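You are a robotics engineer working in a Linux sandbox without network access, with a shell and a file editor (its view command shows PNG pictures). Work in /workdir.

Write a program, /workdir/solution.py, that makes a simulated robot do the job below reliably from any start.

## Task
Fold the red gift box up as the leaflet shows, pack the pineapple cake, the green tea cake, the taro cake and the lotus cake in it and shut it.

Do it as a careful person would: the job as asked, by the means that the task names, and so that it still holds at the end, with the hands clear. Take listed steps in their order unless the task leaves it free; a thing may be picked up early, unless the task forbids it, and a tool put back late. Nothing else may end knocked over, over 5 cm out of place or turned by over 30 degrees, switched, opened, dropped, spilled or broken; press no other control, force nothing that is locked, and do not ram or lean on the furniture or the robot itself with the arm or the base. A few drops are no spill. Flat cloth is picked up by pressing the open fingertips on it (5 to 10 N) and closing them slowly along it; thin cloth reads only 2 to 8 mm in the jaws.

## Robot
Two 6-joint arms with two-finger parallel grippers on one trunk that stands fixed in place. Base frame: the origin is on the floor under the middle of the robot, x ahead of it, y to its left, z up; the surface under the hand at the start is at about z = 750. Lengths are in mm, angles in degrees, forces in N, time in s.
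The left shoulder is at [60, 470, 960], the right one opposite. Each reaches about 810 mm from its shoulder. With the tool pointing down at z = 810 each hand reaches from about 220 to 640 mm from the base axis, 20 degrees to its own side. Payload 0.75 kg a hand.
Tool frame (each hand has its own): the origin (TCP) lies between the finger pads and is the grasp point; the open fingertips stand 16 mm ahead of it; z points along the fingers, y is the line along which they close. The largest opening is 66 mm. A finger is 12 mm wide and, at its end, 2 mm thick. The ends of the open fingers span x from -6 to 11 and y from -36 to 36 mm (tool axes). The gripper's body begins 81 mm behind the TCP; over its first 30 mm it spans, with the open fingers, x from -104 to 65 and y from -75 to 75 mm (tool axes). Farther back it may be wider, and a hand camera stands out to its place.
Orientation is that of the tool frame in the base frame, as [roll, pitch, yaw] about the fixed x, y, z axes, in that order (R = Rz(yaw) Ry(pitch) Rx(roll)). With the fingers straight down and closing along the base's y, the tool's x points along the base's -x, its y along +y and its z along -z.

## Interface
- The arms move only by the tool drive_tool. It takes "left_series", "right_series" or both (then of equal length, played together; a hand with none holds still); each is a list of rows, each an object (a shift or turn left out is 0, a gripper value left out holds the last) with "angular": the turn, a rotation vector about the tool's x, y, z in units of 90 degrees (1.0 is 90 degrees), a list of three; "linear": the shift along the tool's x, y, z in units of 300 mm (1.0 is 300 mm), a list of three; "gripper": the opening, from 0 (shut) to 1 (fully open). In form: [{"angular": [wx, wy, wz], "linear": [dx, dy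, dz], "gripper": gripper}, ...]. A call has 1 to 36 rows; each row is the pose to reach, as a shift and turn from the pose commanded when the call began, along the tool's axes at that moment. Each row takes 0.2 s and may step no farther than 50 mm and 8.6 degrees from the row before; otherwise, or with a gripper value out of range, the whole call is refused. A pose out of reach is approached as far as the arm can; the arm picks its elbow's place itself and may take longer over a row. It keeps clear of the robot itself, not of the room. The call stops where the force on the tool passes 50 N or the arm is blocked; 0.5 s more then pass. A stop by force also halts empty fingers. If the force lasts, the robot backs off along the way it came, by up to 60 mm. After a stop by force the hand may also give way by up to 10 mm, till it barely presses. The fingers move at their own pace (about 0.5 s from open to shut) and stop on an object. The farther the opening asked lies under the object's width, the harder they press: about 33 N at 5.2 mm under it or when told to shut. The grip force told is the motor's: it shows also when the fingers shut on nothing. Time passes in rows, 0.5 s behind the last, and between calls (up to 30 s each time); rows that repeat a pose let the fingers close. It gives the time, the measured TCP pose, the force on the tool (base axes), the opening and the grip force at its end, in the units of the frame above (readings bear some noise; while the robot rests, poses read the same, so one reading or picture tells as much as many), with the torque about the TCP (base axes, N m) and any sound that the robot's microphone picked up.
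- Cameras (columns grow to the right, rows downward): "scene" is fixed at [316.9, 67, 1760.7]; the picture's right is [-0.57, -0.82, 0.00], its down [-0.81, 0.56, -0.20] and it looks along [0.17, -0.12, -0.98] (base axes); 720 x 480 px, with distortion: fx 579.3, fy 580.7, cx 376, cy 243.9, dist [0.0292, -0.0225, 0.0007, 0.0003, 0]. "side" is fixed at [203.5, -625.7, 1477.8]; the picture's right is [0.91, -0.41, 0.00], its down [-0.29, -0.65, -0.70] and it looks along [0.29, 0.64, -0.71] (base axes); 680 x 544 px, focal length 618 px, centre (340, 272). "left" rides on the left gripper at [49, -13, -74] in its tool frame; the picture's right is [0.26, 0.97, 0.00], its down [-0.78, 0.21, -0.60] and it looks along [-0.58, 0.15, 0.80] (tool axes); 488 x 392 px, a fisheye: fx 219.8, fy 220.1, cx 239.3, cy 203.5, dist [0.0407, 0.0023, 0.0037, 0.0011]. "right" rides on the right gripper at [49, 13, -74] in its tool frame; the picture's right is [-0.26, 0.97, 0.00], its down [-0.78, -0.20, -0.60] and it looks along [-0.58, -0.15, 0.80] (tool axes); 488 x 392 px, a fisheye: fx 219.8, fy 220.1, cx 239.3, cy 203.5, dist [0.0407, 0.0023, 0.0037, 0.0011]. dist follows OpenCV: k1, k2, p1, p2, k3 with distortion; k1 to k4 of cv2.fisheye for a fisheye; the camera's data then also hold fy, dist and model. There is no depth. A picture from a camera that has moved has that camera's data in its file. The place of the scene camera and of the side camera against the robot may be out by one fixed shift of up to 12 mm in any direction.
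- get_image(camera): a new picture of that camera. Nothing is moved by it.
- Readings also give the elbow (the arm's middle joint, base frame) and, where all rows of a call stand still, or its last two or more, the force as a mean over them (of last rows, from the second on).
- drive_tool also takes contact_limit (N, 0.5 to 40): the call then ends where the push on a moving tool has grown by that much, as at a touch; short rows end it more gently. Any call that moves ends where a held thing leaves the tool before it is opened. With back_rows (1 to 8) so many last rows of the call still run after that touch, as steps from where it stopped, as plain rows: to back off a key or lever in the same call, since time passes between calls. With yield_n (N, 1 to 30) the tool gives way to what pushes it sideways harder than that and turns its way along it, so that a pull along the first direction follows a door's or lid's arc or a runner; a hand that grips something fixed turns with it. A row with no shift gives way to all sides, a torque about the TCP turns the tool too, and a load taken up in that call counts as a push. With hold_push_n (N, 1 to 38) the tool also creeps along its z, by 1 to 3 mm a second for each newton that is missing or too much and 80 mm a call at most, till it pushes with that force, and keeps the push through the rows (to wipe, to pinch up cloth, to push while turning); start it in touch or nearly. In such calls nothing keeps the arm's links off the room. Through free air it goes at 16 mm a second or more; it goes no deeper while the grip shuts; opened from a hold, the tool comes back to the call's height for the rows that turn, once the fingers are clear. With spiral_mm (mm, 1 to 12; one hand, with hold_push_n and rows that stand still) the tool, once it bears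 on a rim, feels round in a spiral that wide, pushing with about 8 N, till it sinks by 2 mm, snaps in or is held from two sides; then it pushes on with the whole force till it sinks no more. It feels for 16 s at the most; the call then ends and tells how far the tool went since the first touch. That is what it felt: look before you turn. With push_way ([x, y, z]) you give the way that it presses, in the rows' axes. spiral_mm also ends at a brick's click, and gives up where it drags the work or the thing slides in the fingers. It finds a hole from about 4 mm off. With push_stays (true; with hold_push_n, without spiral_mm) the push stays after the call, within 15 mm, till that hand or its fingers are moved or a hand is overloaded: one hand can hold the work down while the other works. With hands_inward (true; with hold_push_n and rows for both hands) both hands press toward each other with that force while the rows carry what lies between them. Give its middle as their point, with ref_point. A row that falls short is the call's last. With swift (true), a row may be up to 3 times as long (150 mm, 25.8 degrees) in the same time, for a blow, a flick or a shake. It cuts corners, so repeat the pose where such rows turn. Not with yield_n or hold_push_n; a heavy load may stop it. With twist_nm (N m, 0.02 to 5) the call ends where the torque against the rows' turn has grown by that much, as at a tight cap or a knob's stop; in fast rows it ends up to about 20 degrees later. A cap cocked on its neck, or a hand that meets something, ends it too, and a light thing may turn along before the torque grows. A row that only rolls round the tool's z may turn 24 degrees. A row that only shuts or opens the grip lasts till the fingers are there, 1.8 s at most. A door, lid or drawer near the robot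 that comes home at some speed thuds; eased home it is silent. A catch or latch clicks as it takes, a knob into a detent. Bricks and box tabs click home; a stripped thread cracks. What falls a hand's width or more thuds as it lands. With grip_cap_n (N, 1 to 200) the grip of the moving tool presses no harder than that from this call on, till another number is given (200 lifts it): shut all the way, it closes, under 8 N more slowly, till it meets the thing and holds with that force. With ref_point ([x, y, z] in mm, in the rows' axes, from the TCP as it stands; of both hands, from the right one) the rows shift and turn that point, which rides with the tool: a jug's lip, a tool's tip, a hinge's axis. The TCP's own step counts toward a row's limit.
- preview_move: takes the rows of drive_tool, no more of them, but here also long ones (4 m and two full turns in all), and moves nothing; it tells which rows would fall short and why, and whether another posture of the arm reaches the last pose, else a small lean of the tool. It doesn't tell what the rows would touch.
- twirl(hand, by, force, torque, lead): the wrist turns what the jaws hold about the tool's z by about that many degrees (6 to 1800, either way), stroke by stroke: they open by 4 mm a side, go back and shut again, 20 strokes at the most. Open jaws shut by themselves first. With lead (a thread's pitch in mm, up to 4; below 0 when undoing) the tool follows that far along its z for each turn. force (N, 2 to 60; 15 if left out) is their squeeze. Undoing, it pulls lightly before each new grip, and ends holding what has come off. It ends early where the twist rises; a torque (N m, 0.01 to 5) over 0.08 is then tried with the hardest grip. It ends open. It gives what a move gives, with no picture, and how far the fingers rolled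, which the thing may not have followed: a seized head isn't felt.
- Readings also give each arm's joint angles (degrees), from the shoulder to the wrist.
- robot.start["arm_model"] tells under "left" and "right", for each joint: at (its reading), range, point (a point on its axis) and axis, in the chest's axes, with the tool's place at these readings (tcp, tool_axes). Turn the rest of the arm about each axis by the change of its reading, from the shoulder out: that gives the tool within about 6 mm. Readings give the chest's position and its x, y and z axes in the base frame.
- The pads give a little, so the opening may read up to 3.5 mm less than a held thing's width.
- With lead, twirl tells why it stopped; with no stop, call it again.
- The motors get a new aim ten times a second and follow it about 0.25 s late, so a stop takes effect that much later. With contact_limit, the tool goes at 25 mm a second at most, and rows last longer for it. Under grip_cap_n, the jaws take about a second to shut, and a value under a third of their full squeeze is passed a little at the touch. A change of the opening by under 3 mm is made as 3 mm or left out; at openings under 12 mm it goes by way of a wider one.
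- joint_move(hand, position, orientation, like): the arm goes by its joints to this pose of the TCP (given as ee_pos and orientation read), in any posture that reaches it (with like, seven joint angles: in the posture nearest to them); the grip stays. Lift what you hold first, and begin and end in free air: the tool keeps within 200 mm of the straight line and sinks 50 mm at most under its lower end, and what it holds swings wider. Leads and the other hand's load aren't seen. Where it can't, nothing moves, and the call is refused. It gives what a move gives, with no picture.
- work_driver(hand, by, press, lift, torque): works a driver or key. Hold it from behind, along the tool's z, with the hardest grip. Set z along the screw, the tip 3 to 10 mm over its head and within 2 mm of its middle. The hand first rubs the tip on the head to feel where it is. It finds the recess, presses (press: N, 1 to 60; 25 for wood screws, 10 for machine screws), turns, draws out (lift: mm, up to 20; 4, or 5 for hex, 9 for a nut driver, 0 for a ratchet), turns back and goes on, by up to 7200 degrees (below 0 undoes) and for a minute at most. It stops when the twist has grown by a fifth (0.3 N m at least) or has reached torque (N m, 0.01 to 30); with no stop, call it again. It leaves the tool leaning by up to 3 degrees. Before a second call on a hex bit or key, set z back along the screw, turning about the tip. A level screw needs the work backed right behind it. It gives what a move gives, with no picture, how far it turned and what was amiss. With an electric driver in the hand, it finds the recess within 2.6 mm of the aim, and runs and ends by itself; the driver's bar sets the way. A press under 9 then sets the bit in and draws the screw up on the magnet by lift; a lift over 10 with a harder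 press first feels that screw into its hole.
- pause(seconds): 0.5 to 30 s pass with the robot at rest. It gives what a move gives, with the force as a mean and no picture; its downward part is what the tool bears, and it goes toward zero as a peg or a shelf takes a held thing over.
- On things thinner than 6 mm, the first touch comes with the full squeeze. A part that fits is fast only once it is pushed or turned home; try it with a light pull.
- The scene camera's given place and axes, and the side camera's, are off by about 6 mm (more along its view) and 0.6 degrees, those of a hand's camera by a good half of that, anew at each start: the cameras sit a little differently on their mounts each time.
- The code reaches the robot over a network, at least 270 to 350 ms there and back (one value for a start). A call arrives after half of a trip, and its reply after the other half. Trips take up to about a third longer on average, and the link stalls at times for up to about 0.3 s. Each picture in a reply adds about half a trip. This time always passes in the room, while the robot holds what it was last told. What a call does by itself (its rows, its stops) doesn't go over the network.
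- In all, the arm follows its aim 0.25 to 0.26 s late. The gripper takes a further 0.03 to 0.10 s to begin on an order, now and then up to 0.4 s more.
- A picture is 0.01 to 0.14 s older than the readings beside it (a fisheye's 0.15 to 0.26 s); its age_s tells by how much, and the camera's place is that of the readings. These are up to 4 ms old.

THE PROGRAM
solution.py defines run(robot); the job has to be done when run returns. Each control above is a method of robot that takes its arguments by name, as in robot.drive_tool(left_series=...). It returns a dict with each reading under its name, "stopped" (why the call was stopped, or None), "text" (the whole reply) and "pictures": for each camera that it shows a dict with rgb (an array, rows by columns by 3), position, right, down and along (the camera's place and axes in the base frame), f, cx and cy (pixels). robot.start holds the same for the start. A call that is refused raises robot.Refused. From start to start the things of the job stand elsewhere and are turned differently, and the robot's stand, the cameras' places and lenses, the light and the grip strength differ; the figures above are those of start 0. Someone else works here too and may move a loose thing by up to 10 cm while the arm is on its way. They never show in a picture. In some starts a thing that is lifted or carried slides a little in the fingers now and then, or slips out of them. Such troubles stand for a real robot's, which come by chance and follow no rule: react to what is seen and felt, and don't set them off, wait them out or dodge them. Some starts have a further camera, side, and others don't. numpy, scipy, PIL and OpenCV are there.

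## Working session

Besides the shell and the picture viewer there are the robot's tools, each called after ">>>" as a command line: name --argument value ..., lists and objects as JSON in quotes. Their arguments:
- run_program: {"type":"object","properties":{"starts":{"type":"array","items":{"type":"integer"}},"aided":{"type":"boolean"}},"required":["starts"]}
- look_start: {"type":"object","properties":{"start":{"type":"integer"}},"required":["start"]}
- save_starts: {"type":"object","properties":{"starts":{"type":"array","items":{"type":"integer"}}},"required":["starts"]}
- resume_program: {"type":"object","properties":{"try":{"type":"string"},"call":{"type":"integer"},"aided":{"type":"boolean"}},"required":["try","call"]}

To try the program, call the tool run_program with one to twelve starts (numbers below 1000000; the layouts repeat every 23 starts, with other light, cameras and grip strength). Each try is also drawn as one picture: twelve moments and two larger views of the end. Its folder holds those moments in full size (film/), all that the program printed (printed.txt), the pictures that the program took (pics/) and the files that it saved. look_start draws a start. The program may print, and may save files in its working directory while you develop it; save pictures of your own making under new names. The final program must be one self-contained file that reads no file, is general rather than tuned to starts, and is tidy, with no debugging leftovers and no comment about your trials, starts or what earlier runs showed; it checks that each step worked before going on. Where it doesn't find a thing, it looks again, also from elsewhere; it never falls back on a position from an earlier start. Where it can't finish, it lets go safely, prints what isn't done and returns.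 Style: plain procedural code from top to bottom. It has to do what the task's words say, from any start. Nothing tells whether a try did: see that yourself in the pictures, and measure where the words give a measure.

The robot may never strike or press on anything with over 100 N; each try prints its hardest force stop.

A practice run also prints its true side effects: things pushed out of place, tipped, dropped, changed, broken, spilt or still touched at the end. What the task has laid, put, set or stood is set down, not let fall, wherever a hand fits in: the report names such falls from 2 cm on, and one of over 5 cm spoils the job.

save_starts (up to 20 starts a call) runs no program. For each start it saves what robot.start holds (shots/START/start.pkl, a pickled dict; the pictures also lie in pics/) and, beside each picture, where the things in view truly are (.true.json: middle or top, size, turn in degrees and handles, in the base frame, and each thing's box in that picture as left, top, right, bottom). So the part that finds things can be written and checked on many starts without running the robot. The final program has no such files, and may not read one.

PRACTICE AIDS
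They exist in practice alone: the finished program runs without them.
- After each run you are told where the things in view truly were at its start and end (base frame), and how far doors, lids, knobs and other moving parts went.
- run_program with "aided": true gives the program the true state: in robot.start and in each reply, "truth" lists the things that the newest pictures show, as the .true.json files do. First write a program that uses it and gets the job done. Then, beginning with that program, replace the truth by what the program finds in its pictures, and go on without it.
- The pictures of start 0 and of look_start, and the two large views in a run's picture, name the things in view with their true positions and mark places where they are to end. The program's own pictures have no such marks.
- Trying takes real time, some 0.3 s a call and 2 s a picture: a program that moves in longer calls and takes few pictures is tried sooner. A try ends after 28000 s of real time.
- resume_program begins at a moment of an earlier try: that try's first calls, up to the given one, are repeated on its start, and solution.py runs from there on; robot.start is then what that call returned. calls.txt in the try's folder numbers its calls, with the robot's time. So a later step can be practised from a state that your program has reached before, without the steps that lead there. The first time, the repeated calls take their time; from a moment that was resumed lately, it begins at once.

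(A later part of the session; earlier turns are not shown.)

View /workdir/v/mont202.png

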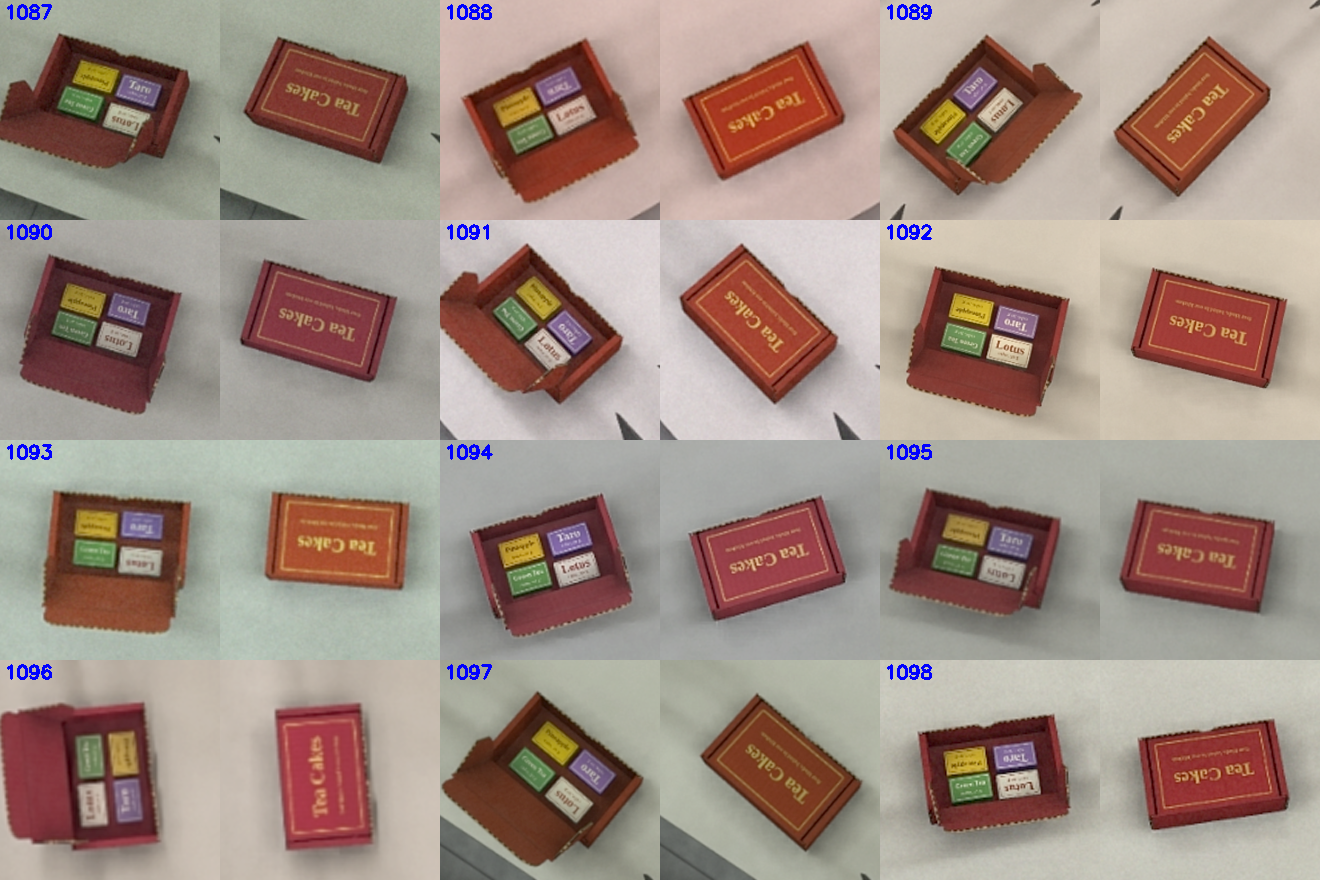

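>>> run_program --starts '[1099,1100,1101,1102,1103,1104,1105,1106,1107,1108,1109,1110]'

```text
start 1099: the program ran to its end; ended at 1183 s after 568 calls; force stops 0; side effects: none; picture: runs/203_start1099/film.png
truly, at the start (base frame, mm): red gift box middle [437.0, -1.0, 752.0], turned 57.0 degrees; pineapple cake middle [522.0, 307.0, 761.0], turned 39.0 degrees; red gift box inside top [434.0, 1.0, 753.0], turned 57.0 degrees; green tea cake middle [449.0, 216.0, 761.0], turned -158.0 degrees; taro cake middle [458.0, -402.0, 761.0], turned -172.0 degrees; lotus cake middle [275.0, -227.0, 761.0], turned 37.0 degrees; red gift box left wall top middle [358.0, -122.0, 752.0], turned to 0.0 degrees (shut 90.0, open 0.0); red gift box left inner wall middle [343.0, -147.0, 752.0], turned to 0.0 degrees (shut 90.0, open 0.0); red gift box left outer wall middle [375.0, -97.0, 752.0], turned to -0.0 degrees (shut 90.0, open 0.0); red gift box left front ear middle [445.0, -135.0, 752.0], turned to -0.0 degrees (shut 90.0, open 0.0); red gift box left back ear middle [312.0, -49.0, 752.0], turned to 0.0 degrees (shut 90.0, open 0.0); red gift box lid middle [303.0, 86.0, 752.0], turned to -0.0 degrees (shut 90.0, open 0.0); red gift box right lid wing middle [354.0, 167.0, 752.0], turned to 0.0 degrees (shut 90.0, open 0.0); red gift box front wall middle [504.0, -44.0, 752.0], turned to 0.0 degrees (shut 90.0, open 0.0); red gift box back wall middle [369.0, 43.0, 752.0], turned to -0.0 degrees (shut 90.0, open 0.0); red gift box right back ear middle [429.0, 133.0, 752.0], turned to 0.0 degrees (shut 90.0, open 0.0)
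truly, at the end (base frame, mm): red gift box left wall top middle [418.0, -59.0, 805.0], turned to 93.1 degrees (shut 90.0, open 0.0); red gift box right wall top middle [421.0, 111.0, 805.0], turned to 93.3 degrees (shut 90.0, open 0.0); red gift box left outer wall middle [418.0, -63.0, 779.0], turned to 89.5 degrees (shut 90.0, open 0.0); red gift box left lid wing middle [418.0, -51.0, 783.0], turned to 88.8 degrees (shut 90.0, open 0.0); red gift box left inner wall middle [419.0, -55.0, 779.0], turned to 86.1 degrees (shut 90.0, open 0.0); red gift box right outer wall middle [421.0, 114.0, 779.0], turned to 89.5 degrees (shut 90.0, open 0.0); red gift box right lid wing middle [421.0, 103.0, 783.0], turned to 88.8 degrees (shut 90.0, open 0.0); red gift box right inner wall middle [421.0, 107.0, 779.0], turned to 85.9 degrees (shut 90.0, open 0.0); red gift box lid middle [419.0, 26.0, 803.0], turned to 91.5 degrees (shut 90.0, open 0.0); red gift box back wall middle [366.0, 27.0, 779.0], turned to 91.0 degrees (shut 90.0, open 0.0); red gift box front wall middle [474.0, 25.0, 778.0], turned to 89.3 degrees (shut 90.0, open 0.0); leaflet middle [770.0, -132.0, 883.0], turned -103.0 degrees
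truly, parts that move: red gift box left wall top turns from 90 (shut) to 0 (open) degrees: 0 at the start, 0 to 94.6 on the way, 93.1 at the end; red gift box left inner wall turns from 90 (shut) to 0 (open) degrees: 0 at the start, 0 to 132.2 on the way, 86.1 at the end; red gift box left outer wall turns from 90 (shut) to 0 (open) degrees: -0 at the start, -0 to 90.6 on the way, 89.5 at the end; red gift box left front ear turns from 90 (shut) to 0 (open) degrees: -0 at the start, -38.9 to 155 on the way, 89.5 at the end; red gift box left back ear turns from 90 (shut) to 0 (open) degrees: 0 at the start, -34.4 to 160.4 on the way, 89.5 at the end; red gift box lid turns from 90 (shut) to 0 (open) degrees: -0 at the start, -99.2 to 91.5 on the way, 91.5 at the end; red gift box right lid wing turns from 90 (shut) to 0 (open) degrees: 0 at the start, 0 to 91.8 on the way, 88.8 at the end; red gift box front wall turns from 90 (shut) to 0 (open) degrees: 0 at the start, 0 to 150.5 on the way, 89.3 at the end
The box is folded, packed and shut.

start 1100: the program ran to its end; ended at 1330 s after 670 calls; force stops 0; side effects: none; picture: runs/203_start1100/film.png
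truly, at the start (base frame, mm): red gift box middle [295.0, -14.0, 749.0], turned -82.0 degrees; pineapple cake middle [372.0, 193.0, 759.0], turned 99.0 degrees; red gift box inside top [299.0, -13.0, 751.0], turned -82.0 degrees; green tea cake middle [584.0, 120.0, 759.0], turned -127.0 degrees; taro cake middle [403.0, -350.0, 759.0], turned 157.0 degrees; lotus cake middle [423.0, -210.0, 759.0], turned -5.0 degrees; red gift box left back ear middle [358.0, 105.0, 749.0], turned to 0.0 degrees (shut 90.0, open 0.0); red gift box left lid wing middle [440.0, 104.0, 749.0], turned to 0.0 degrees (shut 90.0, open 0.0); red gift box right inner wall middle [320.0, -186.0, 749.0], turned to 0.0 degrees (shut 90.0, open 0.0); red gift box right wall top middle [316.0, -157.0, 749.0], turned to 0.0 degrees (shut 90.0, open 0.0); red gift box left wall top middle [274.0, 129.0, 749.0], turned to 0.0 degrees (shut 90.0, open 0.0); red gift box left inner wall middle [270.0, 158.0, 749.0], turned to 0.0 degrees (shut 90.0, open 0.0); red gift box left outer wall middle [278.0, 100.0, 749.0], turned to -0.0 degrees (shut 90.0, open 0.0); red gift box right back ear middle [389.0, -110.0, 749.0], turned to 0.0 degrees (shut 90.0, open 0.0); red gift box right outer wall middle [312.0, -128.0, 749.0], turned to -0.0 degrees (shut 90.0, open 0.0); red gift box back wall middle [375.0, -2.0, 749.0], turned to -0.0 degrees (shut 90.0, open 0.0)
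truly, at the end (base frame, mm): red gift box right wall top middle [420.0, 112.0, 802.0], turned to 93.4 degrees (shut 90.0, open 0.0); red gift box left wall top middle [420.0, -59.0, 802.0], turned to 92.9 degrees (shut 90.0, open 0.0); red gift box left outer wall middle [420.0, -62.0, 776.0], turned to 89.5 degrees (shut 90.0, open 0.0); red gift box right outer wall middle [420.0, 115.0, 776.0], turned to 89.5 degrees (shut 90.0, open 0.0); red gift box left lid wing middle [420.0, -51.0, 781.0], turned to 88.8 degrees (shut 90.0, open 0.0); red gift box right lid wing middle [419.0, 104.0, 781.0], turned to 88.8 degrees (shut 90.0, open 0.0); red gift box left inner wall middle [420.0, -55.0, 776.0], turned to 86.3 degrees (shut 90.0, open 0.0); red gift box right inner wall middle [420.0, 108.0, 776.0], turned to 85.9 degrees (shut 90.0, open 0.0); red gift box lid middle [419.0, 27.0, 800.0], turned to 91.5 degrees (shut 90.0, open 0.0); red gift box back wall middle [367.0, 26.0, 776.0], turned to 91.0 degrees (shut 90.0, open 0.0); red gift box front wall middle [474.0, 27.0, 775.0], turned to 89.4 degrees (shut 90.0, open 0.0); leaflet middle [758.0, -21.0, 880.0], turned -104.0 degrees
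truly, parts that move: red gift box left back ear turns from 90 (shut) to 0 (open) degrees: 0 at the start, -34.8 to 161.2 on the way, 89.5 at the end; red gift box left lid wing turns from 90 (shut) to 0 (open) degrees: 0 at the start, -0.2 to 96.9 on the way, 88.8 at the end; red gift box right inner wall turns from 90 (shut) to 0 (open) degrees: 0 at the start, -0.1 to 122.8 on the way, 85.9 at the end; red gift box right wall top turns from 90 (shut) to 0 (open) degrees: 0 at the start, -3.4 to 95.1 on the way, 93.4 at the end; red gift box left wall top turns from 90 (shut) to 0 (open) degrees: 0 at the start, -5.1 to 98.6 on the way, 92.9 at the end; red gift box left inner wall turns from 90 (shut) to 0 (open) degrees: 0 at the start, -44.2 to 110.8 on the way, 86.3 at the end; red gift box left outer wall turns from 90 (shut) to 0 (open) degrees: -0 at the start, -0 to 90.6 on the way, 89.5 at the end; red gift box right back ear turns from 90 (shut) to 0 (open) degrees: 0 at the start, -61.5 to 163.9 on the way, 89.5 at the end
The box is folded, packed and shut.

start 1101: the program ran to its end; ended at 1286 s after 647 calls; force stops 0; side effects: none; picture: runs/203_start1101/film.png
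truly, at the start (base frame, mm): red gift box middle [533.0, -2.0, 757.0], turned 87.0 degrees; pineapple cake middle [608.0, 274.0, 767.0], turned -134.0 degrees; red gift box inside top [529.0, -1.0, 759.0], turned 87.0 degrees; green tea cake middle [451.0, 363.0, 767.0], turned 13.0 degrees; taro cake middle [399.0, -216.0, 767.0], turned -5.0 degrees; lotus cake middle [672.0, -222.0, 767.0], turned -154.0 degrees; red gift box left lid wing middle [368.0, -90.0, 757.0], turned to 0.0 degrees (shut 90.0, open 0.0); red gift box left back ear middle [449.0, -106.0, 757.0], turned to 0.0 degrees (shut 90.0, open 0.0); red gift box left wall top middle [526.0, -146.0, 757.0], turned to 0.0 degrees (shut 90.0, open 0.0); red gift box left inner wall middle [525.0, -176.0, 757.0], turned to 0.0 degrees (shut 90.0, open 0.0); red gift box left outer wall middle [528.0, -116.0, 757.0], turned to -0.0 degrees (shut 90.0, open 0.0); red gift box lid middle [374.0, 6.0, 757.0], turned to -0.0 degrees (shut 90.0, open 0.0); red gift box back wall middle [452.0, 2.0, 757.0], turned to -0.0 degrees (shut 90.0, open 0.0); red gift box tuck flap middle [299.0, 9.0, 757.0], turned to -0.0 degrees (shut 90.0, open 0.0); red gift box left front ear middle [607.0, -114.0, 757.0], turned to -0.0 degrees (shut 90.0, open 0.0); red gift box right lid wing middle [377.0, 102.0, 757.0], turned to 0.0 degrees (shut 90.0, open 0.0)
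truly, at the end (base frame, mm): red gift box right wall top middle [400.0, 115.0, 810.0], turned to 93.5 degrees (shut 90.0, open 0.0); red gift box left wall top middle [421.0, -55.0, 810.0], turned to 93.6 degrees (shut 90.0, open 0.0); red gift box right outer wall middle [400.0, 118.0, 784.0], turned to 89.5 degrees (shut 90.0, open 0.0); red gift box right lid wing middle [401.0, 107.0, 789.0], turned to 88.8 degrees (shut 90.0, open 0.0); red gift box left outer wall middle [422.0, -58.0, 784.0], turned to 89.5 degrees (shut 90.0, open 0.0); red gift box left lid wing middle [420.0, -47.0, 789.0], turned to 88.8 degrees (shut 90.0, open 0.0); red gift box right inner wall middle [401.0, 111.0, 784.0], turned to 85.7 degrees (shut 90.0, open 0.0); red gift box left inner wall middle [421.0, -51.0, 784.0], turned to 85.6 degrees (shut 90.0, open 0.0); red gift box lid middle [410.0, 30.0, 808.0], turned to 91.3 degrees (shut 90.0, open 0.0); red gift box back wall middle [358.0, 23.0, 784.0], turned to 91.2 degrees (shut 90.0, open 0.0); red gift box front wall middle [465.0, 37.0, 784.0], turned to 89.2 degrees (shut 90.0, open 0.0)
truly, parts that move: red gift box left lid wing turns from 90 (shut) to 0 (open) degrees: 0 at the start, 0 to 92.7 on the way, 88.8 at the end; red gift box left back ear turns from 90 (shut) to 0 (open) degrees: 0 at the start, -35.1 to 160.9 on the way, 89.5 at the end; red gift box left wall top turns from 90 (shut) to 0 (open) degrees: 0 at the start, -2.6 to 97 on the way, 93.6 at the end; red gift box left inner wall turns from 90 (shut) to 0 (open) degrees: 0 at the start, -0.2 to 115 on the way, 85.6 at the end; red gift box left outer wall turns from 90 (shut) to 0 (open) degrees: -0 at the start, -0 to 90.5 on the way,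 89.5 at the end; red gift box lid turns from 90 (shut) to 0 (open) degrees: -0 at the start, -98.8 to 91.5 on the way, 91.3 at the end; red gift box back wall turns from 90 (shut) to 0 (open) degrees: -0 at the start, -0 to 160.4 on the way, 91.2 at the end; red gift box tuck flap turns from 90 (shut) to 0 (open) degrees: -0 at the start, -1.5 to 106 on the way, 88.2 at the end
pack: the pineapple cake isn't in the fingers
The box is folded, packed and shut.

start 1102: the program ran to its end; ended at 1415 s after 682 calls; force stops 0; side effects: none; picture: runs/203_start1102/film.png
truly, at the start (base frame, mm): red gift box middle [356.0, 37.0, 748.0], turned -89.0 degrees; pineapple cake middle [311.0, 292.0, 757.0], turned -75.0 degrees; red gift box inside top [360.0, 37.0, 749.0], turned -89.0 degrees; green tea cake middle [508.0, 268.0, 757.0], turned 103.0 degrees; taro cake middle [426.0, -216.0, 757.0], turned -149.0 degrees; lotus cake middle [440.0, -311.0, 757.0], turned -125.0 degrees; red gift box left wall top middle [353.0, 182.0, 748.0], turned to 0.0 degrees (shut 90.0, open 0.0); red gift box left inner wall middle [352.0, 211.0, 748.0], turned to 0.0 degrees (shut 90.0, open 0.0); red gift box left outer wall middle [354.0, 152.0, 748.0], turned to -0.0 degrees (shut 90.0, open 0.0); red gift box left back ear middle [433.0, 147.0, 748.0], turned to 0.0 degrees (shut 90.0, open 0.0); red gift box left front ear middle [275.0, 144.0, 748.0], turned to -0.0 degrees (shut 90.0, open 0.0); red gift box left lid wing middle [515.0, 137.0, 748.0], turned to 0.0 degrees (shut 90.0, open 0.0); red gift box back wall middle [437.0, 39.0, 748.0], turned to -0.0 degrees (shut 90.0, open 0.0); red gift box right front ear middle [280.0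, -73.0, 748.0], turned to -0.0 degrees (shut 90.0, open 0.0); red gift box front wall middle [276.0, 35.0, 748.0], turned to 0.0 degrees (shut 90.0, open 0.0); red gift box right wall top middle [359.0, -108.0, 748.0], turned to 0.0 degrees (shut 90.0, open 0.0)
truly, at the end (base frame, mm): red gift box right wall top middle [422.0, 113.0, 801.0], turned to 92.6 degrees (shut 90.0, open 0.0); red gift box left wall top middle [419.0, -58.0, 801.0], turned to 92.9 degrees (shut 90.0, open 0.0); red gift box right outer wall middle [422.0, 116.0, 775.0], turned to 89.5 degrees (shut 90.0, open 0.0); red gift box right lid wing middle [421.0, 105.0, 779.0], turned to 88.8 degrees (shut 90.0, open 0.0); red gift box right inner wall middle [422.0, 109.0, 774.0], turned to 86.6 degrees (shut 90.0, open 0.0); red gift box left outer wall middle [419.0, -61.0, 775.0], turned to 89.5 degrees (shut 90.0, open 0.0); red gift box left lid wing middle [419.0, -50.0, 779.0], turned to 88.8 degrees (shut 90.0, open 0.0); red gift box left inner wall middle [419.0, -54.0, 774.0], turned to 86.3 degrees (shut 90.0, open 0.0); red gift box lid middle [420.0, 28.0, 798.0], turned to 91.4 degrees (shut 90.0, open 0.0); red gift box back wall middle [367.0, 28.0, 774.0], turned to 91.1 degrees (shut 90.0, open 0.0); red gift box front wall middle [475.0, 27.0, 774.0], turned to 89.3 degrees (shut 90.0, open 0.0); leaflet middle [779.0, -6.0, 879.0], turned -109.0 degrees
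truly, parts that move: red gift box left wall top turns from 90 (shut) to 0 (open) degrees: 0 at the start, -1.2 to 94.5 on the way, 92.9 at the end; red gift box left inner wall turns from 90 (shut) to 0 (open) degrees: 0 at the start, -0.4 to 111.5 on the way, 86.3 at the end; red gift box left outer wall turns from 90 (shut) to 0 (open) degrees: -0 at the start, -0.2 to 90.6 on the way, 89.5 at the end; red gift box left back ear turns from 90 (shut) to 0 (open) degrees: 0 at the start, -32.8 to 164.1 on the way, 89.5 at the end; red gift box left front ear turns from 90 (shut) to 0 (open) degrees: -0 at the start, -39.6 to 154.4 on the way, 89.5 at the end; red gift box left lid wing turns from 90 (shut) to 0 (open) degrees: 0 at the start, 0 to 92 on the way, 88.8 at the end; red gift box back wall turns from 90 (shut) to 0 (open) degrees: -0 at the start, -1.6 to 159.1 on the way, 91.1 at the end; red gift box right front ear turns from 90 (shut) to 0 (open) degrees: -0 at the start, -39.6 to 155.9 on the way, 89.4 at the end
park: stopped in row 5 (left hand): the held thing left the tool; the commanded pose is now the measured one
The box is folded, packed and shut.

start 1103: the program ran to its end; ended at 1543 s after 718 calls; force stops 0; side effects: none; picture: runs/203_start1103/film.png
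truly, at the start (base frame, mm): red gift box middle [432.0, 128.0, 745.0], turned -70.0 degrees; pineapple cake middle [367.0, 468.0, 755.0], turned -24.0 degrees; red gift box inside top [436.0, 129.0, 747.0], turned -70.0 degrees; green tea cake middle [472.0, 367.0, 755.0], turned 139.0 degrees; taro cake middle [489.0, -266.0, 755.0], turned -170.0 degrees; lotus cake middle [620.0, -178.0, 755.0], turned -137.0 degrees; red gift box left inner wall middle [372.0, 292.0, 745.0], turned to 0.0 degrees (shut 90.0, open 0.0); red gift box left wall top middle [382.0, 264.0, 745.0], turned to 0.0 degrees (shut 90.0, open 0.0); red gift box left outer wall middle [393.0, 236.0, 745.0], turned to -0.0 degrees (shut 90.0, open 0.0); red gift box left back ear middle [469.0, 257.0, 745.0], turned to 0.0 degrees (shut 90.0, open 0.0); red gift box left front ear middle [321.0, 203.0, 745.0], turned to -0.0 degrees (shut 90.0, open 0.0); red gift box left lid wing middle [550.0, 273.0, 745.0], turned to 0.0 degrees (shut 90.0, open 0.0); red gift box back wall middle [508.0, 156.0, 745.0], turned to -0.0 degrees (shut 90.0, open 0.0); red gift box front wall middle [357.0, 101.0, 745.0], turned to 0.0 degrees (shut 90.0, open 0.0); red gift box right front ear middle [395.0, -1.0, 745.0], turned to -0.0 degrees (shut 90.0, open 0.0); red gift box lid middle [582.0, 182.0, 745.0], turned to -0.0 degrees (shut 90.0, open 0.0)
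truly, at the end (base frame, mm): red gift box right wall top middle [423.0, 113.0, 798.0], turned to 93.1 degrees (shut 90.0, open 0.0); red gift box left wall top middle [424.0, -58.0, 798.0], turned to 92.6 degrees (shut 90.0, open 0.0); red gift box right outer wall middle [423.0, 116.0, 772.0], turned to 89.5 degrees (shut 90.0, open 0.0); red gift box left outer wall middle [424.0, -61.0, 772.0], turned to 89.5 degrees (shut 90.0, open 0.0); red gift box right lid wing middle [423.0, 105.0, 777.0], turned to 88.8 degrees (shut 90.0, open 0.0); red gift box left lid wing middle [423.0, -50.0, 777.0], turned to 88.8 degrees (shut 90.0, open 0.0); red gift box right inner wall middle [423.0, 109.0, 772.0], turned to 86.1 degrees (shut 90.0, open 0.0); red gift box left inner wall middle [424.0, -54.0, 772.0], turned to 86.6 degrees (shut 90.0, open 0.0); red gift box lid middle [423.0, 28.0, 796.0], turned to 91.5 degrees (shut 90.0, open 0.0); red gift box back wall middle [370.0, 27.0, 772.0], turned to 91.0 degrees (shut 90.0, open 0.0); red gift box front wall middle [478.0, 28.0, 772.0], turned to 89.4 degrees (shut 90.0, open 0.0); leaflet middle [802.0, 57.0, 877.0], turned -91.0 degrees
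truly, parts that move: red gift box left inner wall turns from 90 (shut) to 0 (open) degrees: 0 at the start, -0.2 to 131.3 on the way, 86.6 at the end; red gift box left wall top turns from 90 (shut) to 0 (open) degrees: 0 at the start, -2.7 to 94.9 on the way, 92.6 at the end; red gift box left outer wall turns from 90 (shut) to 0 (open) degrees: -0 at the start, -0 to 90.6 on the way, 89.5 at the end; red gift box left back ear turns from 90 (shut) to 0 (open) degrees: 0 at the start, -34.2 to 160.2 on the way, 89.5 at the end; red gift box left front ear turns from 90 (shut) to 0 (open) degrees: -0 at the start, -37.9 to 154.5 on the way, 89.5 at the end; red gift box left lid wing turns from 90 (shut) to 0 (open) degrees: 0 at the start, 0 to 93.4 on the way, 88.8 at the end; red gift box back wall turns from 90 (shut) to 0 (open) degrees: -0 at the start, -0 to 160.1 on the way, 91 at the end; red gift box front wall turns from 90 (shut) to 0 (open) degrees: 0 at the start, 0 to 150.5 on the way, 89.4 at the end
The box is folded, packed and shut.

start 1104: the program ran to its end; ended at 1255 s after 585 calls; force stops 0; side effects: none; picture: runs/203_start1104/film.png
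truly, at the start (base frame, mm): red gift box middle [452.0, -95.0, 751.0], turned 48.0 degrees; pineapple cake middle [509.0, 319.0, 761.0], turned 73.0 degrees; red gift box inside top [449.0, -92.0, 753.0], turned 48.0 degrees; green tea cake middle [607.0, 136.0, 761.0], turned 119.0 degrees; taro cake middle [537.0, -279.0, 761.0], turned -132.0 degrees; lotus cake middle [505.0, -383.0, 761.0], turned -37.0 degrees; red gift box left wall top middle [355.0, -203.0, 751.0], turned to 0.0 degrees (shut 90.0, open 0.0); red gift box left outer wall middle [375.0, -180.0, 751.0], turned to -0.0 degrees (shut 90.0, open 0.0); red gift box left inner wall middle [336.0, -225.0, 751.0], turned to 0.0 degrees (shut 90.0, open 0.0); red gift box left front ear middle [439.0, -228.0, 751.0], turned to -0.0 degrees (shut 90.0, open 0.0); red gift box left back ear middle [321.0, -123.0, 751.0], turned to 0.0 degrees (shut 90.0, open 0.0); red gift box tuck flap middle [277.0, 62.0, 751.0], turned to -0.0 degrees (shut 90.0, open 0.0); red gift box lid middle [333.0, 12.0, 751.0], turned to -0.0 degrees (shut 90.0, open 0.0); red gift box front wall middle [512.0, -148.0, 751.0], turned to 0.0 degrees (shut 90.0, open 0.0); red gift box right lid wing middle [397.0, 84.0, 751.0], turned to 0.0 degrees (shut 90.0, open 0.0); red gift box back wall middle [392.0, -41.0, 751.0], turned to -0.0 degrees (shut 90.0, open 0.0)
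truly, at the end (base frame, mm): red gift box right wall top middle [422.0, 110.0, 804.0], turned to 92.8 degrees (shut 90.0, open 0.0); red gift box left wall top middle [419.0, -61.0, 804.0], turned to 93.6 degrees (shut 90.0, open 0.0); red gift box right outer wall middle [423.0, 113.0, 778.0], turned to 89.5 degrees (shut 90.0, open 0.0); red gift box right lid wing middle [422.0, 102.0, 783.0], turned to 88.8 degrees (shut 90.0, open 0.0); red gift box right inner wall middle [422.0, 106.0, 778.0], turned to 86.4 degrees (shut 90.0, open 0.0); red gift box left outer wall middle [419.0, -64.0, 778.0], turned to 89.5 degrees (shut 90.0, open 0.0); red gift box left lid wing middle [419.0, -53.0, 783.0], turned to 88.8 degrees (shut 90.0, open 0.0); red gift box left inner wall middle [419.0, -57.0, 778.0], turned to 85.6 degrees (shut 90.0, open 0.0); red gift box lid middle [420.0, 24.0, 802.0], turned to 91.5 degrees (shut 90.0, open 0.0); red gift box back wall middle [367.0, 25.0, 778.0], turned to 91.0 degrees (shut 90.0, open 0.0); red gift box front wall middle [475.0, 23.0, 778.0], turned to 89.4 degrees (shut 90.0, open 0.0); leaflet middle [811.0, -46.0, 882.0], turned -100.0 degrees
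truly, parts that move: red gift box left wall top turns from 90 (shut) to 0 (open) degrees: 0 at the start, -2.6 to 95.1 on the way, 93.6 at the end; red gift box left outer wall turns from 90 (shut) to 0 (open) degrees: -0 at the start, -0 to 90.6 on the way, 89.5 at the end; red gift box left inner wall turns from 90 (shut) to 0 (open) degrees: 0 at the start, -0.3 to 132.5 on the way, 85.6 at the end; red gift box left front ear turns from 90 (shut) to 0 (open) degrees: -0 at the start, -50.7 to 153.3 on the way, 89.5 at the end; red gift box left back ear turns from 90 (shut) to 0 (open) degrees: 0 at the start, -35.7 to 163.1 on the way, 89.5 at the end; red gift box tuck flap turns from 90 (shut) to 0 (open) degrees: -0 at the start, -1.5 to 113 on the way, 88 at the end; red gift box lid turns from 90 (shut) to 0 (open) degrees: -0 at the start, -98.8 to 91.5 on the way, 91.5 at the end; red gift box front wall turns from 90 (shut) to 0 (open) degrees: 0 at the start, 0 to 153.4 on the way, 89.4 at the end
park: the taro cake isn't in the fingers
The box is folded, packed and shut.

start 1105: the program ran to its end; ended at 369 s after 212 calls; force stops 0; side effects: none; picture: runs/203_start1105/film.png
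truly, at the start (base frame, mm): red gift box middle [420.0, 152.0, 755.0], turned -68.0 degrees; pineapple cake middle [378.0, 407.0, 765.0], turned 60.0 degrees; red gift box inside top [423.0, 154.0, 757.0], turned -68.0 degrees; green tea cake middle [503.0, 407.0, 765.0], turned 59.0 degrees; taro cake middle [390.0, -126.0, 765.0], turned 23.0 degrees; lotus cake middle [570.0, -81.0, 765.0], turned 90.0 degrees; red gift box right front ear middle [386.0, 22.0, 755.0], turned to -0.0 degrees (shut 90.0, open 0.0); red gift box right wall top middle [473.0, 17.0, 755.0], turned to 0.0 degrees (shut 90.0, open 0.0); red gift box right outer wall middle [462.0, 45.0, 755.0], turned to -0.0 degrees (shut 90.0, open 0.0); red gift box right inner wall middle [484.0, -10.0, 755.0], turned to 0.0 degrees (shut 90.0, open 0.0); red gift box front wall middle [345.0, 123.0, 755.0], turned to 0.0 degrees (shut 90.0, open 0.0); red gift box right back ear middle [533.0, 80.0, 755.0], turned to 0.0 degrees (shut 90.0, open 0.0); red gift box left inner wall middle [356.0, 314.0, 755.0], turned to 0.0 degrees (shut 90.0, open 0.0); red gift box left wall top middle [367.0, 287.0, 755.0], turned to 0.0 degrees (shut 90.0, open 0.0); red gift box left back ear middle [454.0, 282.0, 755.0], turned to 0.0 degrees (shut 90.0, open 0.0); red gift box left outer wall middle [378.0, 259.0, 755.0], turned to -0.0 degrees (shut 90.0, open 0.0)
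truly, at the end (base frame, mm): red gift box middle [420.0, 152.0, 755.0], turned -68.0 degrees; pineapple cake middle [339.0, 439.0, 765.0], turned 60.0 degrees; red gift box inside top [423.0, 154.0, 757.0], turned -68.0 degrees; green tea cake middle [338.0, 559.0, 765.0], turned 59.0 degrees; taro cake middle [359.0, -422.0, 765.0], turned 24.0 degrees; lotus cake middle [635.0, -61.0, 765.0], turned 100.0 degrees; red gift box left inner wall middle [356.0, 314.0, 755.0], turned to 0.0 degrees (shut 90.0, open 0.0); red gift box left back ear middle [454.0, 282.0, 755.0], turned to 0.0 degrees (shut 90.0, open 0.0); red gift box left wall top middle [367.0, 287.0, 755.0], turned to 0.0 degrees (shut 90.0, open 0.0); red gift box left outer wall middle [378.0, 259.0, 755.0], turned to -0.0 degrees (shut 90.0, open 0.0); red gift box left lid wing middle [534.0, 301.0, 755.0], turned to 0.0 degrees (shut 90.0, open 0.0); red gift box left front ear middle [306.0, 224.0, 755.0], turned to -0.0 degrees (shut 90.0, open 0.0); red gift box back wall middle [495.0, 182.0, 755.0], turned to -0.0 degrees (shut 90.0, open 0.0); red gift box lid middle [568.0, 211.0, 755.0], turned to -0.0 degrees (shut 90.0, open 0.0); red gift box tuck flap middle [638.0, 238.0, 755.0], turned to -0.0 degrees (shut 90.0, open 0.0); red gift box front wall middle [345.0, 123.0, 755.0], turned to 0.0 degrees (shut 90.0, open 0.0)
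truly, parts that move: red gift box right front ear turns from 90 (shut) to 0 (open) degrees: -0 at the start, -0 to -0 on the way, -0 at the end; red gift box right wall top turns from 90 (shut) to 0 (open) degrees: 0 at the start, 0 to 0 on the way, 0 at the end; red gift box right outer wall turns from 90 (shut) to 0 (open) degrees: -0 at the start, -0 to -0 on the way, -0 at the end; red gift box right inner wall turns from 90 (shut) to 0 (open) degrees: 0 at the start, 0 to 0 on the way, 0 at the end; red gift box front wall turns from 90 (shut) to 0 (open) degrees: 0 at the start, 0 to 0 on the way, 0 at the end; red gift box right back ear turns from 90 (shut) to 0 (open) degrees: 0 at the start, 0 to 0 on the way, 0 at the end; red gift box left inner wall turns from 90 (shut) to 0 (open) degrees: 0 at the start, 0 to 0 on the way, 0 at the end; red gift box left wall top turns from 90 (shut) to 0 (open) degrees: 0 at the start, 0 to 0 on the way, 0 at the end
park: the lotus cake isn't in the fingers
park: the lotus cake is out of reach
park: the lotus cake is out of reach
park: the lotus cake is out of reach
park: the lotus cake is out of reach
park: the lotus cake is out of reach
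park: the lotus cake is out of reach
clear_bench: the cakes can't be moved out of the way
Not done: find the cakes and make room; bring the flat box to hand; raise the front wall; raise the back wall; turn the left ears in; turn the right ears in; roll the left side wall in; roll the right side wall in; press the side walls home; pack the cakes; shut the lid.

start 1106: the program ran to its end; ended at 1316 s after 626 calls; force stops 0; side effects: none; picture: runs/203_start1106/film.png
truly, at the start (base frame, mm): red gift box middle [396.0, 18.0, 743.0], turned -35.0 degrees; pineapple cake middle [324.0, 535.0, 752.0], turned -56.0 degrees; red gift box inside top [398.0, 21.0, 744.0], turned -35.0 degrees; green tea cake middle [367.0, 406.0, 752.0], turned -96.0 degrees; taro cake middle [414.0, -206.0, 752.0], turned 29.0 degrees; lotus cake middle [595.0, -188.0, 752.0], turned 42.0 degrees; red gift box front wall middle [349.0, -47.0, 743.0], turned to 0.0 degrees (shut 90.0, open 0.0); red gift box left front ear middle [262.0, 16.0, 743.0], turned to -0.0 degrees (shut 90.0, open 0.0); red gift box left lid wing middle [411.0, 205.0, 743.0], turned to 0.0 degrees (shut 90.0, open 0.0); red gift box right front ear middle [438.0, -109.0, 743.0], turned to -0.0 degrees (shut 90.0, open 0.0); red gift box left outer wall middle [302.0, 85.0, 743.0], turned to -0.0 degrees (shut 90.0, open 0.0); red gift box tuck flap middle [532.0, 209.0, 743.0], turned to -0.0 degrees (shut 90.0, open 0.0); red gift box right outer wall middle [490.0, -49.0, 743.0], turned to -0.0 degrees (shut 90.0, open 0.0); red gift box back wall middle [443.0, 84.0, 743.0], turned to -0.0 degrees (shut 90.0, open 0.0); red gift box left wall top middle [278.0, 102.0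, 743.0], turned to 0.0 degrees (shut 90.0, open 0.0); red gift box right wall top middle [514.0, -66.0, 743.0], turned to 0.0 degrees (shut 90.0, open 0.0)
truly, at the end (base frame, mm): red gift box left wall top middle [417.0, -63.0, 795.0], turned to 92.8 degrees (shut 90.0, open 0.0); red gift box right wall top middle [419.0, 108.0, 795.0], turned to 93.3 degrees (shut 90.0, open 0.0); red gift box left outer wall middle [417.0, -66.0, 769.0], turned to 89.5 degrees (shut 90.0, open 0.0); red gift box left lid wing middle [417.0, -55.0, 774.0], turned to 88.8 degrees (shut 90.0, open 0.0); red gift box left inner wall middle [417.0, -59.0, 769.0], turned to 86.4 degrees (shut 90.0, open 0.0); red gift box right outer wall middle [419.0, 111.0, 769.0], turned to 89.5 degrees (shut 90.0, open 0.0); red gift box right lid wing middle [418.0, 100.0, 774.0], turned to 88.8 degrees (shut 90.0, open 0.0); red gift box right inner wall middle [419.0, 104.0, 769.0], turned to 85.9 degrees (shut 90.0, open 0.0); red gift box lid middle [417.0, 23.0, 793.0], turned to 91.5 degrees (shut 90.0, open 0.0); red gift box back wall middle [364.0, 23.0, 769.0], turned to 91.0 degrees (shut 90.0, open 0.0); red gift box front wall middle [472.0, 22.0, 769.0], turned to 89.4 degrees (shut 90.0, open 0.0); leaflet middle [741.0, 151.0, 874.0], turned -80.0 degrees
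truly, parts that move: red gift box front wall turns from 90 (shut) to 0 (open) degrees: 0 at the start, -0.1 to 153.9 on the way, 89.4 at the end; red gift box left front ear turns from 90 (shut) to 0 (open) degrees: -0 at the start, -49.3 to 154.2 on the way, 89.5 at the end; red gift box left lid wing turns from 90 (shut) to 0 (open) degrees: 0 at the start, 0 to 95.4 on the way, 88.8 at the end; red gift box right front ear turns from 90 (shut) to 0 (open) degrees: -0 at the start, -49.3 to 157.2 on the way, 89.4 at the end; red gift box left outer wall turns from 90 (shut) to 0 (open) degrees: -0 at the start, -0 to 90.6 on the way, 89.5 at the end; red gift box tuck flap turns from 90 (shut) to 0 (open) degrees: -0 at the start, -1.3 to 108.5 on the way, 88 at the end; red gift box right outer wall turns from 90 (shut) to 0 (open) degrees: -0 at the start, -0.4 to 90.5 on the way, 89.5 at the end; red gift box back wall turns from 90 (shut) to 0 (open) degrees: -0 at the start, -1 to 160.5 on the way, 91 at the end
The box is folded, packed and shut.

start 1107: the program ran to its end; ended at 1293 s after 621 calls; force stops 0; side effects: none; picture: runs/203_start1107/film.png
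truly, at the start (base frame, mm): red gift box middle [425.0, 109.0, 748.0], turned 113.0 degrees; pineapple cake middle [457.0, 338.0, 758.0], turned 148.0 degrees; red gift box inside top [421.0, 108.0, 750.0], turned 113.0 degrees; green tea cake middle [337.0, 352.0, 758.0], turned -103.0 degrees; taro cake middle [291.0, -192.0, 758.0], turned 65.0 degrees; lotus cake middle [413.0, -248.0, 758.0], turned -122.0 degrees; red gift box right wall top middle [368.0, 242.0, 748.0], turned to 0.0 degrees (shut 90.0, open 0.0); red gift box right outer wall middle [379.0, 215.0, 748.0], turned to -0.0 degrees (shut 90.0, open 0.0); red gift box right inner wall middle [356.0, 269.0, 748.0], turned to 0.0 degrees (shut 90.0, open 0.0); red gift box right back ear middle [309.0, 178.0, 748.0], turned to 0.0 degrees (shut 90.0, open 0.0); red gift box right front ear middle [455.0, 240.0, 748.0], turned to -0.0 degrees (shut 90.0, open 0.0); red gift box left lid wing middle [315.0, -43.0, 748.0], turned to 0.0 degrees (shut 90.0, open 0.0); red gift box right lid wing middle [239.0, 134.0, 748.0], turned to 0.0 degrees (shut 90.0, open 0.0); red gift box back wall middle [350.0, 77.0, 748.0], turned to -0.0 degrees (shut 90.0, open 0.0); red gift box front wall middle [498.0, 141.0, 748.0], turned to 0.0 degrees (shut 90.0, open 0.0); red gift box tuck flap middle [209.0, 17.0, 748.0], turned to -0.0 degrees (shut 90.0, open 0.0)
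truly, at the end (base frame, mm): red gift box left wall top middle [423.0, -57.0, 801.0], turned to 93.2 degrees (shut 90.0, open 0.0); red gift box right wall top middle [422.0, 113.0, 801.0], turned to 93.2 degrees (shut 90.0, open 0.0); red gift box left outer wall middle [423.0, -60.0, 775.0], turned to 89.5 degrees (shut 90.0, open 0.0); red gift box left lid wing middle [423.0, -49.0, 780.0], turned to 88.8 degrees (shut 90.0, open 0.0); red gift box left inner wall middle [423.0, -53.0, 775.0], turned to 86.0 degrees (shut 90.0, open 0.0); red gift box right outer wall middle [422.0, 117.0, 775.0], turned to 89.5 degrees (shut 90.0, open 0.0); red gift box right lid wing middle [422.0, 106.0, 780.0], turned to 88.8 degrees (shut 90.0, open 0.0); red gift box right inner wall middle [422.0, 110.0, 775.0], turned to 86.0 degrees (shut 90.0, open 0.0); red gift box lid middle [422.0, 28.0, 799.0], turned to 91.4 degrees (shut 90.0, open 0.0); red gift box back wall middle [369.0, 28.0, 775.0], turned to 91.1 degrees (shut 90.0, open 0.0); red gift box front wall middle [477.0, 29.0, 774.0], turned to 89.3 degrees (shut 90.0, open 0.0); leaflet middle [738.0, -5.0, 879.0], turned -86.0 degrees
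truly, parts that move: red gift box right wall top turns from 90 (shut) to 0 (open) degrees: 0 at the start, -3.5 to 95.1 on the way, 93.2 at the end; red gift box right outer wall turns from 90 (shut) to 0 (open) degrees: -0 at the start, -0.2 to 90.6 on the way, 89.5 at the end; red gift box right inner wall turns from 90 (shut) to 0 (open) degrees: 0 at the start, -1 to 132.5 on the way, 86 at the end; red gift box right back ear turns from 90 (shut) to 0 (open) degrees: 0 at the start, -34.8 to 163.5 on the way, 89.5 at the end; red gift box right front ear turns from 90 (shut) to 0 (open) degrees: -0 at the start, -50.9 to 154.2 on the way, 89.5 at the end; red gift box left lid wing turns from 90 (shut) to 0 (open) degrees: 0 at the start, 0 to 92.9 on the way, 88.8 at the end; red gift box right lid wing turns from 90 (shut) to 0 (open) degrees: 0 at the start, 0 to 94.1 on the way, 88.8 at the end; red gift box back wall turns from 90 (shut) to 0 (open) degrees: -0 at the start, -1.4 to 160.4 on the way, 91.1 at the end
The box is folded, packed and shut.

start 1108: the program ran to its end; ended at 1167 s after 570 calls; force stops 0; side effects: none; picture: runs/203_start1108/film.png
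truly, at the start (base frame, mm): red gift box middle [414.0, -7.0, 755.0], turned 16.0 degrees; pineapple cake middle [604.0, 150.0, 764.0], turned 23.0 degrees; red gift box inside top [413.0, -3.0, 756.0], turned 16.0 degrees; green tea cake middle [350.0, 337.0, 764.0], turned -51.0 degrees; taro cake middle [561.0, -367.0, 764.0], turned -66.0 degrees; lotus cake middle [405.0, -479.0, 764.0], turned 7.0 degrees; red gift box left back ear middle [287.0, 39.0, 755.0], turned to 0.0 degrees (shut 90.0, open 0.0); red gift box left lid wing middle [276.0, 120.0, 755.0], turned to 0.0 degrees (shut 90.0, open 0.0); red gift box left outer wall middle [303.0, -39.0, 755.0], turned to -0.0 degrees (shut 90.0, open 0.0); red gift box left wall top middle [275.0, -48.0, 755.0], turned to 0.0 degrees (shut 90.0, open 0.0); red gift box back wall middle [391.0, 70.0, 755.0], turned to -0.0 degrees (shut 90.0, open 0.0); red gift box left inner wall middle [246.0, -56.0, 755.0], turned to 0.0 degrees (shut 90.0, open 0.0); red gift box lid middle [369.0, 146.0, 755.0], turned to -0.0 degrees (shut 90.0, open 0.0); red gift box left front ear middle [332.0, -113.0, 755.0], turned to -0.0 degrees (shut 90.0, open 0.0); red gift box tuck flap middle [348.0, 218.0, 755.0], turned to -0.0 degrees (shut 90.0, open 0.0); red gift box front wall middle [436.0, -84.0, 755.0], turned to 0.0 degrees (shut 90.0, open 0.0)
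truly, at the end (base frame, mm): red gift box right wall top middle [420.0, 111.0, 808.0], turned to 93.5 degrees (shut 90.0, open 0.0); red gift box left wall top middle [419.0, -59.0, 808.0], turned to 93.6 degrees (shut 90.0, open 0.0); red gift box right outer wall middle [420.0, 114.0, 781.0], turned to 89.5 degrees (shut 90.0, open 0.0); red gift box right lid wing middle [419.0, 103.0, 786.0], turned to 88.8 degrees (shut 90.0, open 0.0); red gift box right inner wall middle [420.0, 107.0, 781.0], turned to 85.8 degrees (shut 90.0, open 0.0); red gift box left outer wall middle [419.0, -63.0, 781.0], turned to 89.5 degrees (shut 90.0, open 0.0); red gift box left lid wing middle [418.0, -52.0, 786.0], turned to 88.8 degrees (shut 90.0, open 0.0); red gift box left inner wall middle [419.0, -56.0, 781.0], turned to 85.6 degrees (shut 90.0, open 0.0); red gift box lid middle [419.0, 26.0, 805.0], turned to 91.5 degrees (shut 90.0, open 0.0); red gift box back wall middle [366.0, 26.0, 781.0], turned to 91.0 degrees (shut 90.0, open 0.0); red gift box front wall middle [473.0, 26.0, 781.0], turned to 89.4 degrees (shut 90.0, open 0.0); leaflet middle [749.0, -11.0, 886.0], turned -95.0 degrees
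truly, parts that move: red gift box left back ear turns from 90 (shut) to 0 (open) degrees: 0 at the start, -34.4 to 160.2 on the way, 89.5 at the end; red gift box left lid wing turns from 90 (shut) to 0 (open) degrees: 0 at the start, 0 to 94.3 on the way, 88.8 at the end; red gift box left outer wall turns from 90 (shut) to 0 (open) degrees: -0 at the start, -0 to 90.5 on the way, 89.5 at the end; red gift box left wall top turns from 90 (shut) to 0 (open) degrees: 0 at the start, 0 to 97.9 on the way, 93.6 at the end; red gift box back wall turns from 90 (shut) to 0 (open) degrees: -0 at the start, -0 to 160 on the way, 91 at the end; red gift box left inner wall turns from 90 (shut) to 0 (open) degrees: 0 at the start, -0.1 to 111.6 on the way, 85.6 at the end; red gift box lid turns from 90 (shut) to 0 (open) degrees: -0 at the start, -99.2 to 91.5 on the way, 91.5 at the end; red gift box left front ear turns from 90 (shut) to 0 (open) degrees: -0 at the start, -50 to 154.7 on the way, 89.5 at the end
The box is folded, packed and shut.

start 1109: the program ran to its end; ended at 1213 s after 574 calls; force stops 0; side effects: none; picture: runs/203_start1109/film.png
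truly, at the start (base frame, mm): red gift box middle [327.0, 13.0, 754.0], turned -96.0 degrees; pineapple cake middle [473.0, 276.0, 763.0], turned 3.0 degrees; red gift box inside top [331.0, 13.0, 755.0], turned -96.0 degrees; green tea cake middle [386.0, 324.0, 763.0], turned -165.0 degrees; taro cake middle [287.0, -253.0, 763.0], turned 47.0 degrees; lotus cake middle [537.0, -143.0, 763.0], turned 50.0 degrees; red gift box right front ear middle [237.0, -87.0, 754.0], turned to -0.0 degrees (shut 90.0, open 0.0); red gift box right outer wall middle [316.0, -101.0, 754.0], turned to -0.0 degrees (shut 90.0, open 0.0); red gift box right wall top middle [313.0, -131.0, 754.0], turned to 0.0 degrees (shut 90.0, open 0.0); red gift box front wall middle [247.0, 21.0, 754.0], turned to 0.0 degrees (shut 90.0, open 0.0); red gift box right inner wall middle [310.0, -160.0, 754.0], turned to 0.0 degrees (shut 90.0, open 0.0); red gift box right back ear middle [395.0, -102.0, 754.0], turned to 0.0 degrees (shut 90.0, open 0.0); red gift box back wall middle [407.0, 5.0, 754.0], turned to -0.0 degrees (shut 90.0, open 0.0); red gift box left wall top middle [341.0, 157.0, 754.0], turned to 0.0 degrees (shut 90.0, open 0.0); red gift box left outer wall middle [338.0, 128.0, 754.0], turned to -0.0 degrees (shut 90.0, open 0.0); red gift box left front ear middle [259.0, 129.0, 754.0], turned to -0.0 degrees (shut 90.0, open 0.0)
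truly, at the end (base frame, mm): red gift box right wall top middle [422.0, 113.0, 807.0], turned to 93.5 degrees (shut 90.0, open 0.0); red gift box left wall top middle [420.0, -58.0, 807.0], turned to 93.1 degrees (shut 90.0, open 0.0); red gift box right outer wall middle [422.0, 116.0, 781.0], turned to 89.5 degrees (shut 90.0, open 0.0); red gift box right lid wing middle [422.0, 105.0, 785.0], turned to 88.8 degrees (shut 90.0, open 0.0); red gift box right inner wall middle [422.0, 109.0, 780.0], turned to 85.7 degrees (shut 90.0, open 0.0); red gift box left outer wall middle [420.0, -61.0, 781.0], turned to 89.5 degrees (shut 90.0, open 0.0); red gift box left lid wing middle [420.0, -50.0, 785.0], turned to 88.8 degrees (shut 90.0, open 0.0); red gift box left inner wall middle [420.0, -54.0, 781.0], turned to 86.1 degrees (shut 90.0, open 0.0); red gift box lid middle [421.0, 27.0, 805.0], turned to 91.5 degrees (shut 90.0, open 0.0); red gift box back wall middle [368.0, 28.0, 781.0], turned to 91.1 degrees (shut 90.0, open 0.0); red gift box front wall middle [476.0, 27.0, 780.0], turned to 89.3 degrees (shut 90.0, open 0.0); leaflet middle [789.0, -43.0, 885.0], turned -87.0 degrees
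truly, parts that move: red gift box right front ear turns from 90 (shut) to 0 (open) degrees: -0 at the start, -69.8 to 153.2 on the way, 89.5 at the end; red gift box right outer wall turns from 90 (shut) to 0 (open) degrees: -0 at the start, -0 to 90.6 on the way, 89.5 at the end; red gift box right wall top turns from 90 (shut) to 0 (open) degrees: 0 at the start, -5 to 95.1 on the way, 93.5 at the end; red gift box front wall turns from 90 (shut) to 0 (open) degrees: 0 at the start, 0 to 158.6 on the way, 89.3 at the end; red gift box right inner wall turns from 90 (shut) to 0 (open) degrees: 0 at the start, -0.4 to 129.5 on the way, 85.7 at the end; red gift box right back ear turns from 90 (shut) to 0 (open) degrees: 0 at the start, -35.5 to 164.2 on the way, 89.5 at the end; red gift box back wall turns from 90 (shut) to 0 (open) degrees: -0 at the start, -1.5 to 160.7 on the way, 91.1 at the end; red gift box left wall top turns from 90 (shut) to 0 (open) degrees: 0 at the start, -0.1 to 94.6 on the way, 93.1 at the end
The box is folded, packed and shut.

start 1110: the program ran to its end; ended at 1232 s after 607 calls; force stops 0; side effects: none; picture: runs/203_start1110/film.png
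truly, at the start (base frame, mm): red gift box middle [400.0, -163.0, 755.0], turned -56.0 degrees; pineapple cake middle [513.0, 206.0, 764.0], turned 11.0 degrees; red gift box inside top [403.0, -161.0, 756.0], turned -56.0 degrees; green tea cake middle [588.0, 127.0, 764.0], turned -1.0 degrees; taro cake middle [369.0, -386.0, 764.0], turned -53.0 degrees; lotus cake middle [606.0, -351.0, 764.0], turned 29.0 degrees; red gift box right front ear middle [395.0, -297.0, 755.0], turned to -0.0 degrees (shut 90.0, open 0.0); red gift box right inner wall middle [497.0, -308.0, 755.0], turned to 0.0 degrees (shut 90.0, open 0.0); red gift box right wall top middle [481.0, -283.0, 755.0], turned to 0.0 degrees (shut 90.0, open 0.0); red gift box right outer wall middle [464.0, -259.0, 755.0], turned to -0.0 degrees (shut 90.0, open 0.0); red gift box left inner wall middle [302.0, -19.0, 755.0], turned to 0.0 degrees (shut 90.0, open 0.0); red gift box left wall top middle [318.0, -43.0, 755.0], turned to 0.0 degrees (shut 90.0, open 0.0); red gift box front wall middle [333.0, -208.0, 755.0], turned to 0.0 degrees (shut 90.0, open 0.0); red gift box left outer wall middle [335.0, -68.0, 755.0], turned to -0.0 degrees (shut 90.0, open 0.0); red gift box left back ear middle [404.0, -29.0, 755.0], turned to 0.0 degrees (shut 90.0, open 0.0); red gift box left front ear middle [273.0, -118.0, 755.0], turned to -0.0 degrees (shut 90.0, open 0.0)
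truly, at the end (base frame, mm): red gift box right wall top middle [416.0, 114.0, 808.0], turned to 93.4 degrees (shut 90.0, open 0.0); red gift box left wall top middle [420.0, -56.0, 808.0], turned to 92.8 degrees (shut 90.0, open 0.0); red gift box right outer wall middle [416.0, 118.0, 782.0], turned to 89.5 degrees (shut 90.0, open 0.0); red gift box left outer wall middle [420.0, -59.0, 782.0], turned to 89.5 degrees (shut 90.0, open 0.0); red gift box right lid wing middle [416.0, 107.0, 786.0], turned to 88.8 degrees (shut 90.0, open 0.0); red gift box left lid wing middle [419.0, -48.0, 786.0], turned to 88.8 degrees (shut 90.0, open 0.0); red gift box right inner wall middle [416.0, 111.0, 782.0], turned to 85.8 degrees (shut 90.0, open 0.0); red gift box left inner wall middle [419.0, -52.0, 782.0], turned to 86.4 degrees (shut 90.0, open 0.0); red gift box lid middle [417.0, 29.0, 806.0], turned to 91.4 degrees (shut 90.0, open 0.0); red gift box back wall middle [364.0, 28.0, 782.0], turned to 91.1 degrees (shut 90.0, open 0.0); red gift box front wall middle [472.0, 30.0, 781.0], turned to 89.3 degrees (shut 90.0, open 0.0); leaflet middle [810.0, -169.0, 886.0], turned -95.0 degrees
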